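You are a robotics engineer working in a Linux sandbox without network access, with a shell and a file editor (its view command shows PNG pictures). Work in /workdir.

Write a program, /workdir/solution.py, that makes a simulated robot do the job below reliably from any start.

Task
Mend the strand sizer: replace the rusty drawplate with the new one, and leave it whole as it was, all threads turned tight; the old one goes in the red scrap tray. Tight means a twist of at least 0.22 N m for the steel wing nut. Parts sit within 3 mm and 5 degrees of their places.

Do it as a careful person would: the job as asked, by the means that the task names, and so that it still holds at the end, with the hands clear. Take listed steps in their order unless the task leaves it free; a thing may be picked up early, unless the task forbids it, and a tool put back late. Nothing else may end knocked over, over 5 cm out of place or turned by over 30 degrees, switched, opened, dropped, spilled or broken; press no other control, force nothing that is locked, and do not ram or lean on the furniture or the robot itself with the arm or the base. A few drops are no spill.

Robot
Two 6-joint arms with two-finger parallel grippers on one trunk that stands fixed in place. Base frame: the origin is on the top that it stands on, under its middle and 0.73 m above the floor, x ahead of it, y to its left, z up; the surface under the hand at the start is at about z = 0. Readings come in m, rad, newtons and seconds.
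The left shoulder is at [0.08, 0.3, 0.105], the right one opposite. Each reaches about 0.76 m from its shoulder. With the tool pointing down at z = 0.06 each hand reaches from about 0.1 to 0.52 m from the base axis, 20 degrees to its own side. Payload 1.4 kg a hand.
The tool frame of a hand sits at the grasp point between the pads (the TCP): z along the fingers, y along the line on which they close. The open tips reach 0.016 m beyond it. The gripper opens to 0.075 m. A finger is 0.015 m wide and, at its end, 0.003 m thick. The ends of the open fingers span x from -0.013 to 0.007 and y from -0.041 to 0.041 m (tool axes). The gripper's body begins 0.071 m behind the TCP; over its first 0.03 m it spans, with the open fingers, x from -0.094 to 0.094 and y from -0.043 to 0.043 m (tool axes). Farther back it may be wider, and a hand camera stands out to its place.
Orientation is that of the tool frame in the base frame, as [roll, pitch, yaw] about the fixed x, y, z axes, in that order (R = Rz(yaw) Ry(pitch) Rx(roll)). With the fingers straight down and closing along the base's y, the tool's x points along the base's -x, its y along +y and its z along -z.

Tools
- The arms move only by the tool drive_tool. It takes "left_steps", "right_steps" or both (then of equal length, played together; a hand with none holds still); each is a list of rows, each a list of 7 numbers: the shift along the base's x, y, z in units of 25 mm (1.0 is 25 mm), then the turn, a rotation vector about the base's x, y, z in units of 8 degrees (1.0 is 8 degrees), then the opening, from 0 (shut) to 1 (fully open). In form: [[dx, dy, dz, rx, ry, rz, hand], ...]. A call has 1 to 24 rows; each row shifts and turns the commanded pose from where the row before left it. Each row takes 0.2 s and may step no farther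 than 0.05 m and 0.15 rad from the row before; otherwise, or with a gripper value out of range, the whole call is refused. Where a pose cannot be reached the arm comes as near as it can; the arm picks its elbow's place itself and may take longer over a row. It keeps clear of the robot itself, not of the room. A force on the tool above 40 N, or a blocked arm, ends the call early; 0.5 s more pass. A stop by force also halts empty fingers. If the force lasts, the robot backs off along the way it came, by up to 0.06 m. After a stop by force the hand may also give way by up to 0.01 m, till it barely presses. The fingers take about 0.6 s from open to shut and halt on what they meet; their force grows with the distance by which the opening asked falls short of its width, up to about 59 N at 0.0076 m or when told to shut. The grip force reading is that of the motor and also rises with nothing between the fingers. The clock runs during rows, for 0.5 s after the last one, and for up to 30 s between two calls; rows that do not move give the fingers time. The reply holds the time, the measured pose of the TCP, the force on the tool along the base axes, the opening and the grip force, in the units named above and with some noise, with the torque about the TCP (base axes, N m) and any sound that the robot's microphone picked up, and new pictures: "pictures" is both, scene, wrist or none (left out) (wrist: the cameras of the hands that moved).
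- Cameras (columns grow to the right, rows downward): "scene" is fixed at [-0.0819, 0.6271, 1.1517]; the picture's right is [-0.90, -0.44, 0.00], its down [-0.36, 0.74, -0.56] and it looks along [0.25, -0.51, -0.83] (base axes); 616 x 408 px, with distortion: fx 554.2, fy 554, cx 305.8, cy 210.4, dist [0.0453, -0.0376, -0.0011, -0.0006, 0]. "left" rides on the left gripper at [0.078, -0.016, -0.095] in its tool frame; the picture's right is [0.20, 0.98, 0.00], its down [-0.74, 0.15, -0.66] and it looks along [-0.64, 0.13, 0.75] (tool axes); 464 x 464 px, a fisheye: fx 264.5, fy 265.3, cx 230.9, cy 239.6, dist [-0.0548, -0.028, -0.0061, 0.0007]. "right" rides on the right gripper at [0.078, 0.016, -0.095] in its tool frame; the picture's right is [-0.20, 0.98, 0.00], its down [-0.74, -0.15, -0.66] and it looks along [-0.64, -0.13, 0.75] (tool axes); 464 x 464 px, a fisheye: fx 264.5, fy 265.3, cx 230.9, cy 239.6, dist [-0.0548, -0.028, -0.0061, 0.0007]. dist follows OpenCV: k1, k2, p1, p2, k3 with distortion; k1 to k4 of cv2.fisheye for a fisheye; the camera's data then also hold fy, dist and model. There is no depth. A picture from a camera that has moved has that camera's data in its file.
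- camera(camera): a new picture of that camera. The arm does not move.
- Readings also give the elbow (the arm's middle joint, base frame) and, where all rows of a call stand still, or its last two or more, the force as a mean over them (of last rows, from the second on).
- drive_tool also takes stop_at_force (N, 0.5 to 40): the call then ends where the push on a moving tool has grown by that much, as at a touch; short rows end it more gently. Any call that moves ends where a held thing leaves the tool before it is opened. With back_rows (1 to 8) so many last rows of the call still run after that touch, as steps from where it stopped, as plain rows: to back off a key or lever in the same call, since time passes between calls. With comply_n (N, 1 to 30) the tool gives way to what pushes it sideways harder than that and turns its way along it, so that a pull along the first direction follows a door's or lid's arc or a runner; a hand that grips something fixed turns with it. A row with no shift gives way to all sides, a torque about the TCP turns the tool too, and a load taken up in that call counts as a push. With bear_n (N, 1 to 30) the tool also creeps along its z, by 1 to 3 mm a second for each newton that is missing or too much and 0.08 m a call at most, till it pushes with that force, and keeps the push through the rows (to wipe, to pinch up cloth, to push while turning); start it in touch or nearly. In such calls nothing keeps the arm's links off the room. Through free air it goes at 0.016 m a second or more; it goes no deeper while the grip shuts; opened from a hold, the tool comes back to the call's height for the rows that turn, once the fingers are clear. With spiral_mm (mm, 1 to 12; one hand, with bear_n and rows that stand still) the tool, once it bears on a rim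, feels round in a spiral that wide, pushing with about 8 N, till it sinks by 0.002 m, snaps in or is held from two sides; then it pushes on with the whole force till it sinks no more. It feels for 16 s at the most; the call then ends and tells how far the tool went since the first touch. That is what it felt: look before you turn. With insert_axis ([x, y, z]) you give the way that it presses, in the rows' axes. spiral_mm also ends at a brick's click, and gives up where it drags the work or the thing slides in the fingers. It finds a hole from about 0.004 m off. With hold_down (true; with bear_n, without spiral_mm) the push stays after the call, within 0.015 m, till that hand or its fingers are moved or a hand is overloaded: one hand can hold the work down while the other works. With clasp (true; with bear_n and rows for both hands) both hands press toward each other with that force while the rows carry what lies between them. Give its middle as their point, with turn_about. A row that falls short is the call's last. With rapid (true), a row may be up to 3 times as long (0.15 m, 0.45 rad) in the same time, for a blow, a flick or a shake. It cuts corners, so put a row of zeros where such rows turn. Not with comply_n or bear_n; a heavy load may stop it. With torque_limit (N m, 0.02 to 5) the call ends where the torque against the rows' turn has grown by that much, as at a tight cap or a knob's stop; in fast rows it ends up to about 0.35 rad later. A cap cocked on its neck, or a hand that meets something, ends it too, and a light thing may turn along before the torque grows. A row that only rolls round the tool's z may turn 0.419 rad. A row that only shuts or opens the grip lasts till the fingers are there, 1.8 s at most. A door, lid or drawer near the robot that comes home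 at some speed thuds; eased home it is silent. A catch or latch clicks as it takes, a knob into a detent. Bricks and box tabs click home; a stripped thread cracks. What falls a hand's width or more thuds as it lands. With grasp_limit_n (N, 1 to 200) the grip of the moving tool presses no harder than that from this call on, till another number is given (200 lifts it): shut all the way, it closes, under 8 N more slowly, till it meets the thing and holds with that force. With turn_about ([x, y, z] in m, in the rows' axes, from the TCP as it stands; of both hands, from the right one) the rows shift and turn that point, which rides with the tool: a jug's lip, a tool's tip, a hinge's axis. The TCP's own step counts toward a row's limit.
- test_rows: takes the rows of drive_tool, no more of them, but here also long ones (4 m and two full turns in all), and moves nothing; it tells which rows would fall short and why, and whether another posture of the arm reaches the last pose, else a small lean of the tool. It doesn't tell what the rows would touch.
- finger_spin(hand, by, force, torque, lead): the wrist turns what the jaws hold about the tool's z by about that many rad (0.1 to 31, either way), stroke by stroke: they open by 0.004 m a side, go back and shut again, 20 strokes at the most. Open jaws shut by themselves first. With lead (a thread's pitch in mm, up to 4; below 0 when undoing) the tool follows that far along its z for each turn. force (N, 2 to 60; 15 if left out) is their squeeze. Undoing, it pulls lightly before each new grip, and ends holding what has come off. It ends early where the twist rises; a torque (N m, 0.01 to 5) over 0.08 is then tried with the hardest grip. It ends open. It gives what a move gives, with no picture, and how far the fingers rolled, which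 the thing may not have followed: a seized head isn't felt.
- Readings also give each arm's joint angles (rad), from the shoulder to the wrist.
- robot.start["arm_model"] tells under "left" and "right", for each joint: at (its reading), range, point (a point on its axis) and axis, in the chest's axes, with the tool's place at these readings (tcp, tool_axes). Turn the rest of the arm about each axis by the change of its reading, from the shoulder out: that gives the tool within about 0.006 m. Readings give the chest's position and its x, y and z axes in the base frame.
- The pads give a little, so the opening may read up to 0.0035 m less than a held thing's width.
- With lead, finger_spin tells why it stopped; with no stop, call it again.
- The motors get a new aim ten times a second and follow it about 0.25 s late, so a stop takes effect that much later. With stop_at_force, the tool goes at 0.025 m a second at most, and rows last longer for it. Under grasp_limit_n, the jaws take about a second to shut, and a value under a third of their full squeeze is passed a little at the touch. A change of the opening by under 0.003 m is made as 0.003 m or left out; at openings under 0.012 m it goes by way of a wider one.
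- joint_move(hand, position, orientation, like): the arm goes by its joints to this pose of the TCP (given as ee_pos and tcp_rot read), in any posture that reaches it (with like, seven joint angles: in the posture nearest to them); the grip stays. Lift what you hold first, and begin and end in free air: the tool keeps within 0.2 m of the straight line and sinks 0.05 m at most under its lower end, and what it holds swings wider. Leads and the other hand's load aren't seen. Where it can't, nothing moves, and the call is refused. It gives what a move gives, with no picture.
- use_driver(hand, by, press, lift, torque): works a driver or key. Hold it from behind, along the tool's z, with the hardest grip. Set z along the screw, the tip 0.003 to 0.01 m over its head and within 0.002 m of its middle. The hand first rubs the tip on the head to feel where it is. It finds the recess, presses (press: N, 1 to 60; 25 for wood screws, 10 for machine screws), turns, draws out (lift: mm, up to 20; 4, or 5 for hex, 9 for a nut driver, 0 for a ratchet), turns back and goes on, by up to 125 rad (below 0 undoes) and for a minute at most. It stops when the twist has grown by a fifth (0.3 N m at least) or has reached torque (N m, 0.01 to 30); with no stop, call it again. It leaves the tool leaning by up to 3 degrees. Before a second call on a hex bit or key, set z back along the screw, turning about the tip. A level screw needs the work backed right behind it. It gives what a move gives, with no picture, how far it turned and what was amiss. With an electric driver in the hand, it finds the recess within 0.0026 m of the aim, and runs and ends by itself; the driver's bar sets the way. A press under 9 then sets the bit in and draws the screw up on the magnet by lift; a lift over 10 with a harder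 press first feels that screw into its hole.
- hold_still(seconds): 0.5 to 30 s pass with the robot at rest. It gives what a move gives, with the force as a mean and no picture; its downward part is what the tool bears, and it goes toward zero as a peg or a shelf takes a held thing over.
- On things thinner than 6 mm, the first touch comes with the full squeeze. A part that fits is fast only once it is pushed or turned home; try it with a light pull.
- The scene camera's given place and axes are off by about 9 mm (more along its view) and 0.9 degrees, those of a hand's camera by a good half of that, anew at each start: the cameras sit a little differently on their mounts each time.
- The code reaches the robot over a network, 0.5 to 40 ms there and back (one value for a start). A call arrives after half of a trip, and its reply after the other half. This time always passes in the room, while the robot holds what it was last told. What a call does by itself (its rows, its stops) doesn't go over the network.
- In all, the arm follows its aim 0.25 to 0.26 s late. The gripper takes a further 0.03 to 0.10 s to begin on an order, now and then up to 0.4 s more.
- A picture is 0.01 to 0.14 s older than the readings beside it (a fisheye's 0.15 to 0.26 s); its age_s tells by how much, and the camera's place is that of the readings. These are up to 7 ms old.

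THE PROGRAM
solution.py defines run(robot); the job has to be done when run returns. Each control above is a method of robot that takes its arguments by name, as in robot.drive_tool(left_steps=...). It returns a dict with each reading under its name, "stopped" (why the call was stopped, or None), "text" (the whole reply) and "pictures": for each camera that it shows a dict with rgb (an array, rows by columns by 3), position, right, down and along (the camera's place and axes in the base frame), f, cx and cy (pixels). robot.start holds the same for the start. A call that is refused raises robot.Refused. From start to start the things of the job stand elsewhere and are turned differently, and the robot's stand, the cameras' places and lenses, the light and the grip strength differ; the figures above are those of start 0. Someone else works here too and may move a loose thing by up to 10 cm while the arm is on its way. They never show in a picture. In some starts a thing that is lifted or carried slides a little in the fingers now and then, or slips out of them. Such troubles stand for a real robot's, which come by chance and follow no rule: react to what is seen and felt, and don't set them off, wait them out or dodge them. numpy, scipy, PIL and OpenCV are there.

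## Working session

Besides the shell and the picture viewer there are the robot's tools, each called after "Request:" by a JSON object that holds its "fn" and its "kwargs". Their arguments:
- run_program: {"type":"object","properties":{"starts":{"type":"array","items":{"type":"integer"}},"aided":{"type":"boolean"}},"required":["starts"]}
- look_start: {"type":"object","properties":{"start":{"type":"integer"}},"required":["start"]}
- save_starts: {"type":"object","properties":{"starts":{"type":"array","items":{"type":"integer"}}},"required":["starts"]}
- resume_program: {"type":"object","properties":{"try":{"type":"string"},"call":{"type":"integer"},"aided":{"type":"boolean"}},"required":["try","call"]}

Start 0 reads:
clock: 0.0
left_ee_pos: [0.4, 0.298, 0.1139]
left_tcp_rot: [-3.138, 0.011, -3.14]
left_wrist_force: [-0.1, 0.0, -0.1]
left_ft_torque: [-0.02, -0.02, 0.03]
left_finger_gap: 0.075
left_finger_force: 0.1
left_joint angles: [0.003, 0.428, 0.0, 1.347, 1.358, 1.567, 0.005]
left_elbow: [0.189, 0.2999, 0.3451]
right_ee_pos: [0.3069, -0.2981, 0.1308]
right_tcp_rot: [3.138, -0.002, 3.14]
right_wrist_force: [0.2, -0.5, 0.9]
right_ft_torque: [0.0, 0.01, -0.02]
right_finger_gap: 0.075
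right_finger_force: 0.2
right_joint angles: [0.005, 0.072, 0.0, 1.73, 1.342, 1.567, 0.005]
right_elbow: [0.0992, -0.2999, 0.3679]
chest position: [-0.0, -0.0001, 0.105]
chest axes: [[1.0, 0.0, 0.0], [0.0, 1.0, 0.0], [0.0, 0.0, 1.0]]
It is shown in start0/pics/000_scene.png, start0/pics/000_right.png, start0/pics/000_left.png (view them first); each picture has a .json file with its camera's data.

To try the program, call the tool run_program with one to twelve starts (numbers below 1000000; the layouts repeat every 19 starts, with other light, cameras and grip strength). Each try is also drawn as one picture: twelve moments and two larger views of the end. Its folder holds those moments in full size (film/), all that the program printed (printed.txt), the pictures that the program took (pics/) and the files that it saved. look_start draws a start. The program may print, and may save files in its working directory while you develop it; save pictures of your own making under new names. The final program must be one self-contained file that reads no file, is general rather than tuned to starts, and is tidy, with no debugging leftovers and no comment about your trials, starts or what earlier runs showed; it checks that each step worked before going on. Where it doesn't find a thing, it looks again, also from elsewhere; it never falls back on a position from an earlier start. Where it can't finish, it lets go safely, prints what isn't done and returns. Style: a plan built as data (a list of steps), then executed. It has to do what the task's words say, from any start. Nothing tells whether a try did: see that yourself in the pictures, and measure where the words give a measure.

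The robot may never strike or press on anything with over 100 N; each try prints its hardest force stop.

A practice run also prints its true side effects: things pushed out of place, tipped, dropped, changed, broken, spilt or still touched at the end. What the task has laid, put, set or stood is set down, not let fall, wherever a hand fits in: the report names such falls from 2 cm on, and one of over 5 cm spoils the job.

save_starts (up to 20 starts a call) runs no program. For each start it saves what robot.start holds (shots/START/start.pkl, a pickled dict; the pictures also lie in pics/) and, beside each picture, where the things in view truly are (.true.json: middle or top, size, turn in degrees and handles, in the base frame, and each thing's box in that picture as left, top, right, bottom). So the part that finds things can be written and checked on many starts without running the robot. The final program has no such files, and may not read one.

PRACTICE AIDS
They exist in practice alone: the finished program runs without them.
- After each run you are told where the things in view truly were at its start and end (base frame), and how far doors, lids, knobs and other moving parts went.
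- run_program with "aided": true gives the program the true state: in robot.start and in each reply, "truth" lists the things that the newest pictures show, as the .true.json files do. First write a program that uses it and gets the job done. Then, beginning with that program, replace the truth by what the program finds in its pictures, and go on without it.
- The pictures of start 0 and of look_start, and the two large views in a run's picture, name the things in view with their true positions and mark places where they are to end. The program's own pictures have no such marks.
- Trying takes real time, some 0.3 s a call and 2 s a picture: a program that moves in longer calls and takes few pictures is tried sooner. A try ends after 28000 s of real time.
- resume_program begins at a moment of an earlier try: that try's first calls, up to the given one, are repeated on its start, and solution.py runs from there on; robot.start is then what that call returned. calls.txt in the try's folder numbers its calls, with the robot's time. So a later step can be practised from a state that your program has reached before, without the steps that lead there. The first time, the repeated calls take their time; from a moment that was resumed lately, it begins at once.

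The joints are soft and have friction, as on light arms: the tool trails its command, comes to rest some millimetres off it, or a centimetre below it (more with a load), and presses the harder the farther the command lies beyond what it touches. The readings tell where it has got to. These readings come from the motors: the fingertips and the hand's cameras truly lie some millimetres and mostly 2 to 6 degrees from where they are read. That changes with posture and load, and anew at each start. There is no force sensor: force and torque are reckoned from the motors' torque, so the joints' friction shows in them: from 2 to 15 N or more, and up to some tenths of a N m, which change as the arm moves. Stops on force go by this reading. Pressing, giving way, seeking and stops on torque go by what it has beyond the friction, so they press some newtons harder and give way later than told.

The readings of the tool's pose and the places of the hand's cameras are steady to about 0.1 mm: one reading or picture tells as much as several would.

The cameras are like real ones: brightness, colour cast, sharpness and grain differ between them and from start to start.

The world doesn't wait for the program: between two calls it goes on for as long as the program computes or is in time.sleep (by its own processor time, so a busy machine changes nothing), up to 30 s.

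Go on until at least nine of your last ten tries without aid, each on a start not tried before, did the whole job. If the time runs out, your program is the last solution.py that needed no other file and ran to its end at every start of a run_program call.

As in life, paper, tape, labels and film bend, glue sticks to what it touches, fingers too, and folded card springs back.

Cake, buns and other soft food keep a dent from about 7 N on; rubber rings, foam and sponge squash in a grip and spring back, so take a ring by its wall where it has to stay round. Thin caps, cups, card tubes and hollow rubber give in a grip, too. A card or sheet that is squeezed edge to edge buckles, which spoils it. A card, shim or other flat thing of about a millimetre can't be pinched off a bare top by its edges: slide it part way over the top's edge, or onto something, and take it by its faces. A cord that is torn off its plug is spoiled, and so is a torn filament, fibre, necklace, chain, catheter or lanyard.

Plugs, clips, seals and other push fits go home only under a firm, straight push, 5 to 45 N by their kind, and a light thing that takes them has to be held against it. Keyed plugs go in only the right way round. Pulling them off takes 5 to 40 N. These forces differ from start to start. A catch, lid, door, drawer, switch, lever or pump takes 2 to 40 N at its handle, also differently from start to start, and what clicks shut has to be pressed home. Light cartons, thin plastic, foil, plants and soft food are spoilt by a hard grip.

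```bash
cd /workdir; ls -laR . | head -50; cat start0/pics/*.json; nproc; free -g; python3 -c "import cv2, scipy, numpy, sys; print(cv2.__version__, scipy.__version__, numpy.__version__, sys.version)"
```

```text
.:
total 16
drwxr-xr-x  4 agent agent 4096 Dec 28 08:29 .
drwxr-xr-x 22 root  root  4096 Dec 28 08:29 ..
drwxr-xr-x  2 agent agent 4096 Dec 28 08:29 pics
drwxr-xr-x  3 agent agent 4096 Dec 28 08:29 start0

./pics:
total 8
drwxr-xr-x 2 agent agent 4096 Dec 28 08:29 .
drwxr-xr-x 4 agent agent 4096 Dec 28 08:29 ..

./start0:
total 12
drwxr-xr-x 3 agent agent 4096 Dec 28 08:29 .
drwxr-xr-x 4 agent agent 4096 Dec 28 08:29 ..
drwxr-xr-x 2 agent agent 4096 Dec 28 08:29 pics

./start0/pics:
total 964
drwxr-xr-x 2 agent agent   4096 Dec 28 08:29 .
drwxr-xr-x 3 agent agent   4096 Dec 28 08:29 ..
-rw-r--r-- 1 agent agent    276 Jan  1  1970 000_left.json
-rw-r--r-- 1 agent agent 303876 Jan  1  1970 000_left.png
-rw-r--r-- 1 agent agent    275 Jan  1  1970 000_right.json
-rw-r--r-- 1 agent agent 295014 Jan  1  1970 000_right.png
-rw-r--r-- 1 agent agent    279 Jan  1  1970 000_scene.json
-rw-r--r-- 1 agent agent 360074 Jan  1  1970 000_scene.png
{"position": [0.3218, 0.2813, 0.2077], "right": [-0.2053, 0.9787, -0.0055], "down": [0.7314, 0.1572, 0.6635], "along": [0.6503, 0.1323, -0.7482], "f": 264.5, "cx": 230.9, "cy": 239.6, "fy": 265.3, "dist": [-0.0548, -0.028, -0.0061, 0.0007], "model": "fisheye", "age_s": 0.169}{"position": [0.2298, -0.2821, 0.2252], "right": [0.2045, 0.9788, 0.003], "down": [0.7391, -0.1564, 0.6552], "along": [0.6418, -0.1318, -0.7554], "f": 264.5, "cx": 230.9, "cy": 239.6, "fy": 265.3, "dist": [-0.0548, -0.028, -0.0061, 0.0007], "model": "fisheye", "age_s": 0.23}{"position": [-0.0819, 0.6271, 1.1517], "right": [-0.8999, -0.4361, 0.0], "down": [-0.3601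, 0.743, -0.5642], "along": [0.2461, -0.5077, -0.8256], "f": 554.2, "cx": 305.8, "cy": 210.4, "fy": 554.0, "dist": [0.0453, -0.0376, -0.0011, -0.0006, 0], "model": "radial", "age_s": 0.029}2
               total        used        free      shared  buff/cache   available
Mem:               3           0           3           0           0           3
Swap:              0           0           0
4.12.0 1.16.1 2.3.5 3.13.15 (main, Aug  5 2026, 12:25:43) [GCC 15.3.0]
```

View /workdir/start0/pics/000_scene.png

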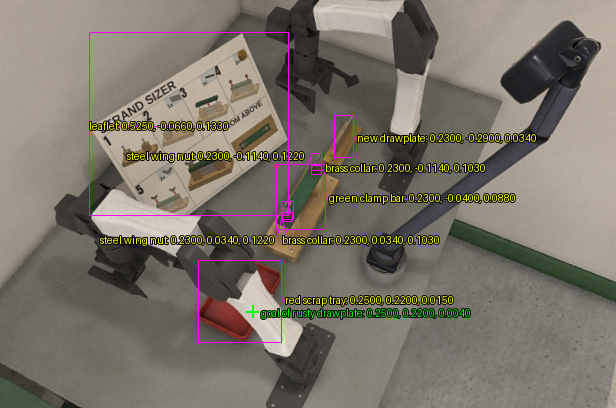

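View /workdir/start0/pics/000_right.png

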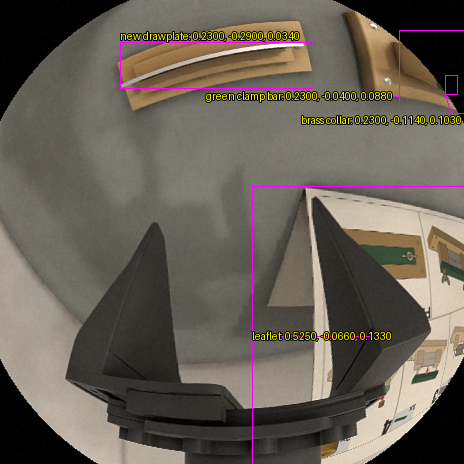

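View /workdir/start0/pics/000_left.png

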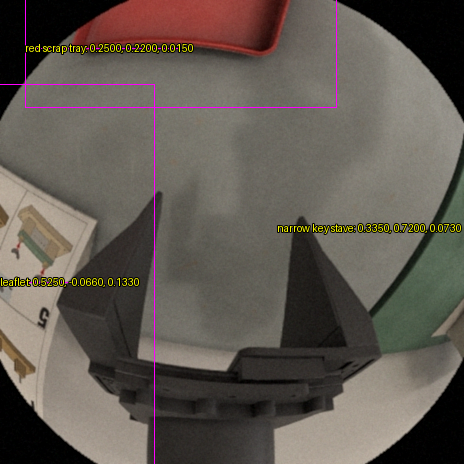

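Request:
{"fn": "save_starts", "kwargs": {"starts": [0,1,2,3,4,5,6,7,8,9,10,11,12,13,14,15,16,17,18]}}

```text
shots/0: start.pkl, pics/000_scene.true.json, pics/000_right.true.json, pics/000_left.true.json
shots/1: start.pkl, pics/000_scene.true.json, pics/000_right.true.json, pics/000_left.true.json
shots/2: start.pkl, pics/000_scene.true.json, pics/000_right.true.json, pics/000_left.true.json
shots/3: start.pkl, pics/000_scene.true.json, pics/000_right.true.json, pics/000_left.true.json
shots/4: start.pkl, pics/000_scene.true.json, pics/000_right.true.json, pics/000_left.true.json
shots/5: start.pkl, pics/000_scene.true.json, pics/000_right.true.json, pics/000_left.true.json
shots/6: start.pkl, pics/000_scene.true.json, pics/000_right.true.json, pics/000_left.true.json
shots/7: start.pkl, pics/000_scene.true.json, pics/000_right.true.json, pics/000_left.true.json
shots/8: start.pkl, pics/000_scene.true.json, pics/000_right.true.json, pics/000_left.true.json
shots/9: start.pkl, pics/000_scene.true.json, pics/000_right.true.json, pics/000_left.true.json
shots/10: start.pkl, pics/000_scene.true.json, pics/000_right.true.json, pics/000_left.true.json
shots/11: start.pkl, pics/000_scene.true.json, pics/000_right.true.json, pics/000_left.true.json
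shots/12: start.pkl, pics/000_scene.true.json, pics/000_right.true.json, pics/000_left.true.json
shots/13: start.pkl, pics/000_scene.true.json, pics/000_right.true.json, pics/000_left.true.json
shots/14: start.pkl, pics/000_scene.true.json, pics/000_right.true.json, pics/000_left.true.json
shots/15: start.pkl, pics/000_scene.true.json, pics/000_right.true.json, pics/000_left.true.json
shots/16: start.pkl, pics/000_scene.true.json, pics/000_right.true.json, pics/000_left.true.json
shots/17: start.pkl, pics/000_scene.true.json, pics/000_right.true.json, pics/000_left.true.json
shots/18: start.pkl, pics/000_scene.true.json, pics/000_right.true.json, pics/000_left.true.json
```

Request:
{"fn": "look_start", "kwargs": {"start": 1}}

```text
clock: 0.0
left_ee_pos: [0.3969, 0.2979, 0.1314]
left_tcp_rot: [-3.14, -0.005, -3.138]
left_wrist_force: [-0.3, -0.9, 0.4]
left_ft_torque: [0.03, -0.03, 0.0]
left_finger_gap: 0.0749
left_finger_force: 0.1
left_joint angles: [0.003, 0.436, 0.0, 1.265, 1.445, 1.569, 0.007]
left_elbow: [0.1919, 0.2988, 0.3438]
right_ee_pos: [0.3065, -0.2977, 0.1306]
right_tcp_rot: [3.138, -0.002, 3.14]
right_wrist_force: [1.3, -0.5, 0.0]
right_ft_torque: [-0.03, -0.01, 0.0]
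right_finger_gap: 0.0749
right_finger_force: 0.1
right_joint angles: [0.005, 0.07, 0.0, 1.731, 1.342, 1.567, 0.009]
right_elbow: [0.099, -0.3002, 0.368]
chest position: [-0.0, 0.0001, 0.1049]
chest axes: [[1.0, 0.0, 0.0], [0.0, 1.0, 0.0], [0.0, 0.0, 1.0]]
pictures: runs/002_start1/pics/000_scene.png, runs/002_start1/pics/000_right.png, runs/002_start1/pics/000_left.png
```

```bash
cd /workdir; ls shots/0/pics; cat shots/0/pics/*.true.json; echo; python3 -c "
import pickle
d=pickle.load(open('shots/0/start.pkl','rb'))
for k,v in d.items():
    if k=='pictures':
        for kk,vv in v.items(): print(kk,{a:(b if a!='rgb' else b.shape) for a,b in vv.items()})
    else: print(k,repr(v))
"
```

```text
000_left.json
000_left.png
000_left.true.json
000_right.json
000_right.png
000_right.true.json
000_scene.json
000_scene.png
000_scene.true.json
{"time_s": 0.0, "things": [{"name": "new drawplate", "centre": [0.23, -0.29, 0.034], "size": [0.11, 0.003, 0.055], "yaw": -90.0, "tilt": 0, "foot_top_z": [0.006, 0.061]}, {"name": "green clamp bar", "centre": [0.23, -0.04, 0.088], "size": [0.184, 0.034, 0.016], "yaw": -90.0, "tilt": 0, "foot_top_z": [0.08, 0.096]}, {"name": "brass collar", "centre": [0.23, 0.034, 0.103], "size": [0.021, 0.022, 0.014], "yaw": -90.0, "tilt": 0, "foot_top_z": [0.096, 0.11]}, {"name": "brass collar", "centre": [0.23, -0.114, 0.103], "size": [0.021, 0.022, 0.014], "yaw": -90.0, "tilt": 0, "foot_top_z": [0.096, 0.11]}, {"name": "steel wing nut", "centre": [0.23, 0.034, 0.122], "size": [0.049, 0.019, 0.023], "yaw": -90.0, "tilt": 0, "foot_top_z": [0.11, 0.133]}, {"name": "steel wing nut", "centre": [0.23, -0.114, 0.122], "size": [0.049, 0.019, 0.023], "yaw": -90.0, "tilt": 0, "foot_top_z": [0.11, 0.133]}, {"name": "sizer scrap", "top": [0.25, 0.22, 0.004], "size":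 [0.164, 0.114], "yaw": -90.0}, {"name": "red scrap tray", "centre": [0.25, 0.22, 0.015], "size": [0.17, 0.12, 0.03], "yaw": -90.0, "tilt": 0, "foot_top_z": [0.0, 0.03], "box": [25, -16, 336, 107]}, {"name": "leaflet", "centre": [0.525, -0.066, 0.133], "size": [0.42, 0.193, 0.265], "yaw": -109.0, "tilt": 0, "foot_top_z": [0.0, 0.265], "box": [-18, 84, 154, 482]}, {"name": "narrow key stave", "centre": [0.335, 0.72, 0.073], "size": [0.038, 0.044, 0.131], "yaw": 180.0, "tilt": 0, "foot_top_z": [0.007, 0.138], "box": [485, 213, 493, 240]}]}{"time_s": 0.0, "things": [{"name": "new drawplate", "centre": [0.23, -0.29, 0.034], "size": [0.11, 0.003, 0.055], "yaw": -90.0, "tilt": 0, "foot_top_z": [0.006, 0.061], "box": [120, 42, 313, 88]}, {"name": "green clamp bar", "centre": [0.23, -0.04, 0.088], "size": [0.184, 0.034, 0.016], "yaw": -90.0, "tilt": 0, "foot_top_z": [0.08, 0.096], "box": [399, 30, 466, 113]}, {"name": "brass collar", "centre": [0.23, 0.034, 0.103], "size": [0.021, 0.022, 0.014], "yaw": -90.0, "tilt": 0, "foot_top_z": [0.096, 0.11]}, {"name": "brass collar", "centre": [0.23, -0.114, 0.103], "size": [0.021, 0.022, 0.014], "yaw": -90.0, "tilt": 0, "foot_top_z": [0.096, 0.11], "box": [445, 75, 457, 94]}, {"name": "steel wing nut", "centre": [0.23, 0.034, 0.122], "size": [0.049, 0.019, 0.023], "yaw": -90.0, "tilt": 0, "foot_top_z": [0.11, 0.133]}, {"name": "steel wing nut", "centre": [0.23, -0.114, 0.122], "size": [0.049, 0.019, 0.023], "yaw": -90.0, "tilt": 0, "foot_top_z": [0.11, 0.133]}, {"name": "sizer scrap", "top": [0.25, 0.22, 0.004], "size": [0.164, 0.114], "yaw": -90.0}, {"name": "red scrap tray", "centre": [0.25, 0.22, 0.015], "size": [0.17, 0.12, 0.03], "yaw": -90.0, "tilt": 0, "foot_top_z": [0.0, 0.03]}, {"name": "leaflet", "centre": [0.525, -0.066, 0.133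], "size": [0.42, 0.193, 0.265], "yaw": -109.0, "tilt": 0, "foot_top_z": [0.0, 0.265], "box": [252, 186, 492, 486]}, {"name": "narrow key stave", "centre": [0.335, 0.72, 0.073], "size": [0.038, 0.044, 0.131], "yaw": 180.0, "tilt": 0, "foot_top_z": [0.007, 0.138]}]}{"time_s": 0.0, "things": [{"name": "new drawplate", "centre": [0.23, -0.29, 0.034], "size": [0.11, 0.003, 0.055], "yaw": -90.0, "tilt": 0, "foot_top_z": [0.006, 0.061], "box": [334, 115, 353, 157]}, {"name": "green clamp bar", "centre": [0.23, -0.04, 0.088], "size": [0.184, 0.034, 0.016], "yaw": -90.0, "tilt": 0, "foot_top_z": [0.08, 0.096], "box": [276, 164, 325, 229]}, {"name": "brass collar", "centre": [0.23, 0.034, 0.103], "size": [0.021, 0.022, 0.014], "yaw": -90.0, "tilt": 0, "foot_top_z": [0.096, 0.11], "box": [282, 212, 292, 221]}, {"name": "brass collar", "centre": [0.23, -0.114, 0.103], "size": [0.021, 0.022, 0.014], "yaw": -90.0, "tilt": 0, "foot_top_z": [0.096, 0.11], "box": [311, 165, 321, 174]}, {"name": "steel wing nut", "centre": [0.23, 0.034, 0.122], "size": [0.049, 0.019, 0.023], "yaw": -90.0, "tilt": 0, "foot_top_z": [0.11, 0.133], "box": [281, 201, 293, 219]}, {"name": "steel wing nut", "centre": [0.23, -0.114, 0.122], "size": [0.049, 0.019, 0.023], "yaw": -90.0, "tilt": 0, "foot_top_z": [0.11, 0.133], "box": [311, 153, 321, 170]}, {"name": "sizer scrap", "top": [0.25, 0.22, 0.004], "size": [0.164, 0.114], "yaw": -90.0}, {"name": "red scrap tray", "centre": [0.25, 0.22, 0.015], "size": [0.17, 0.12, 0.03], "yaw": -90.0, "tilt": 0, "foot_top_z": [0.0, 0.03], "box": [198, 260, 281, 342]}, {"name": "leaflet", "centre": [0.525, -0.066, 0.133], "size": [0.42, 0.193, 0.265], "yaw": -109.0, "tilt": 0, "foot_top_z": [0.0, 0.265], "box": [89, 32, 288, 215]}, {"name": "narrow key stave", "centre": [0.335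, 0.72, 0.073], "size": [0.038, 0.044, 0.131], "yaw": 180.0, "tilt": 0, "foot_top_z": [0.007, 0.138]}]}
stopped None
text 'clock: 0.0\nleft_ee_pos: [0.4, 0.298, 0.1139]\nleft_tcp_rot: [-3.138, 0.011, -3.14]\nleft_wrist_force: [-0.1, 0.0, -0.1]\nleft_ft_torque: [-0.02, -0.02, 0.03]\nleft_finger_gap: 0.075\nleft_finger_force: 0.1\nleft_joint angles: [0.003, 0.428, 0.0, 1.347, 1.358, 1.567, 0.005]\nleft_elbow: [0.189, 0.2999, 0.3451]\nright_ee_pos: [0.3069, -0.2981, 0.1308]\nright_tcp_rot: [3.138, -0.002, 3.14]\nright_wrist_force: [0.2, -0.5, 0.9]\nright_ft_torque: [0.0, 0.01, -0.02]\nright_finger_gap: 0.075\nright_finger_force: 0.2\nright_joint angles: [0.005, 0.072, 0.0, 1.73, 1.342, 1.567, 0.005]\nright_elbow: [0.0992, -0.2999, 0.3679]\nchest position: [-0.0, -0.0001, 0.105]\nchest axes: [[1.0, 0.0, 0.0], [0.0, 1.0, 0.0], [0.0, 0.0, 1.0]]'
clock 0.0
left_ee_pos [0.4, 0.298, 0.1139]
left_tcp_rot [-3.138, 0.011, -3.14]
left_wrist_force [-0.1, 0.0, -0.1]
left_ft_torque [-0.02, -0.02, 0.03]
left_finger_gap 0.075
left_finger_force 0.1
left_joint angles [0.003, 0.428, 0.0, 1.347, 1.358, 1.567, 0.005]
left_elbow [0.189, 0.2999, 0.3451]
right_ee_pos [0.3069, -0.2981, 0.1308]
right_tcp_rot [3.138, -0.002, 3.14]
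right_wrist_force [0.2, -0.5, 0.9]
right_ft_torque [0.0, 0.01, -0.02]
right_finger_gap 0.075
right_finger_force 0.2
right_joint angles [0.005, 0.072, 0.0, 1.73, 1.342, 1.567, 0.005]
right_elbow [0.0992, -0.2999, 0.3679]
chest position [-0.0, -0.0001, 0.105]
chest axes [[1.0, 0.0, 0.0], [0.0, 1.0, 0.0], [0.0, 0.0, 1.0]]
scene {'position': array([-0.0819,  0.6271,  1.1517]), 'right': array([-0.8999, -0.4361,  0.    ]), 'down': array([-0.3601,  0.743 , -0.5642]), 'along': array([ 0.2461, -0.5077, -0.8256]), 'f': 554.2, 'cx': 305.8, 'cy': 210.4, 'fy': 554.0, 'dist': array([ 0.0453, -0.0376, -0.0011, -0.0006,  0.    ]), 'model': 'radial', 'age_s': 0.029, 'rgb': (408, 616, 3)}
right {'position': array([ 0.2298, -0.2821,  0.2252]), 'right': array([0.2045, 0.9788, 0.003 ]), 'down': array([ 0.7391, -0.1564,  0.6552]), 'along': array([ 0.6418, -0.1318, -0.7554]), 'f': 264.5, 'cx': 230.9, 'cy': 239.6, 'fy': 265.3, 'dist': array([-0.0548, -0.028 , -0.0061,  0.0007]), 'model': 'fisheye', 'age_s': 0.23, 'rgb': (464, 464, 3)}
left {'position': array([0.3218, 0.2813, 0.2077]), 'right': array([-0.2053,  0.9787, -0.0055]), 'down': array([0.7314, 0.1572, 0.6635]), 'along': array([ 0.6503,  0.1323, -0.7482]), 'f': 264.5, 'cx': 230.9, 'cy': 239.6, 'fy': 265.3, 'dist': array([-0.0548, -0.028 , -0.0061,  0.0007]), 'model': 'fisheye', 'age_s': 0.169, 'rgb': (464, 464, 3)}
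arm_model {'left': {'at': [0.00297, 0.42708, 0.00017, 1.34705, 1.35734, 1.56678, 0.00541], 'range': [[-2.58309, 3.01942], [-1.53589, 2.05949], [0.0, 0.0], [0.03491, 3.05433], [-1.53589, 1.53589], [0.03491, 3.10669], [-2.05949, 2.05949]], 'point': [[0.06, 0.3, -0.0409], [0.08, 0.2999, 0.0], [0.08, 0.2999, 0.0], [0.1894, 0.2996, 0.2403], [0.4414, 0.2989, 0.2496], [0.4817, 0.2988, 0.176], [0.4425, 0.2987, 0.1403]], 'axis': [[0.0, 0.0, -1.0], [0.0029, 1.0, 0.0], [0.0, 0.0, 0.0], [0.0029, 1.0, 0.0], [0.0029, 1.0, 0.0], [0.9999, -0.0029, 0.0102], [-0.0101, 0.0041, 0.9999]], 'slides': [False, False, False, False, False, False, False], 'tcp': [0.3999, 0.2981, 0.0089], 'tool_axes': [[-0.9999, -0.0025, -0.0101], [-0.0025, 1.0, -0.0042], [0.0101, -0.0041, -0.9999]]}, 'right': {'at': [0.00471, 0.07191, 0.0, 1.72892, 1.34216, 1.56783, 0.00593], 'range': [[-2.58309, 3.01942], [-1.53589, 2.05949], [0.0, 0.0], [0.03491, 3.05433], [-1.53589, 1.53589], [0.03491, 3.10669], [-2.05949, 2.05949]], 'point': [[0.06, -0.3, -0.0409], [0.08, -0.2999, 0.0], [0.08, -0.2999, 0.0], [0.0989, -0.2998, 0.2634], [0.3512, -0.2986, 0.2659], [0.3906, -0.2985, 0.1919], [0.351, -0.2985, 0.1566]], 'axis': [[0.0, 0.0, 1.0], [-0.0047, 1.0, 0.0], [0.0, 0.0, 0.0], [-0.0047, 1.0, 0.0], [-0.0047, 1.0, 0.0], [-1.0, -0.0047, 0.0014], [-0.0014, 0.003, -1.0]], 'slides': [False, False, False, False, False, False, False], 'tcp': [0.3068, -0.2981, 0.0257], 'tool_axes': [[-1.0, 0.0013, 0.0014], [0.0013, 1.0, 0.003], [-0.0014, 0.003, -1.0]]}}
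```

```bash
cd /workdir; mkdir -p tmp; python3 -c "
import cv2, numpy as np
ims=[cv2.imread(f'shots/{i}/pics/000_scene.png') for i in range(19)]
for k in range(0,19,6):
    l=ims[k:k+6]
    while len(l)<6: l.append(np.zeros_like(ims[0]))
    cv2.imwrite(f'tmp/sheet{k}.png',np.vstack([np.hstack(l[0:3]),np.hstack(l[3:6])]))
cv2.imwrite('tmp/s0.png',cv2.resize(ims[0][20:350,70:400],None,fx=4,fy=4,interpolation=cv2.INTER_CUBIC))
"
```

```text
(no output)
```

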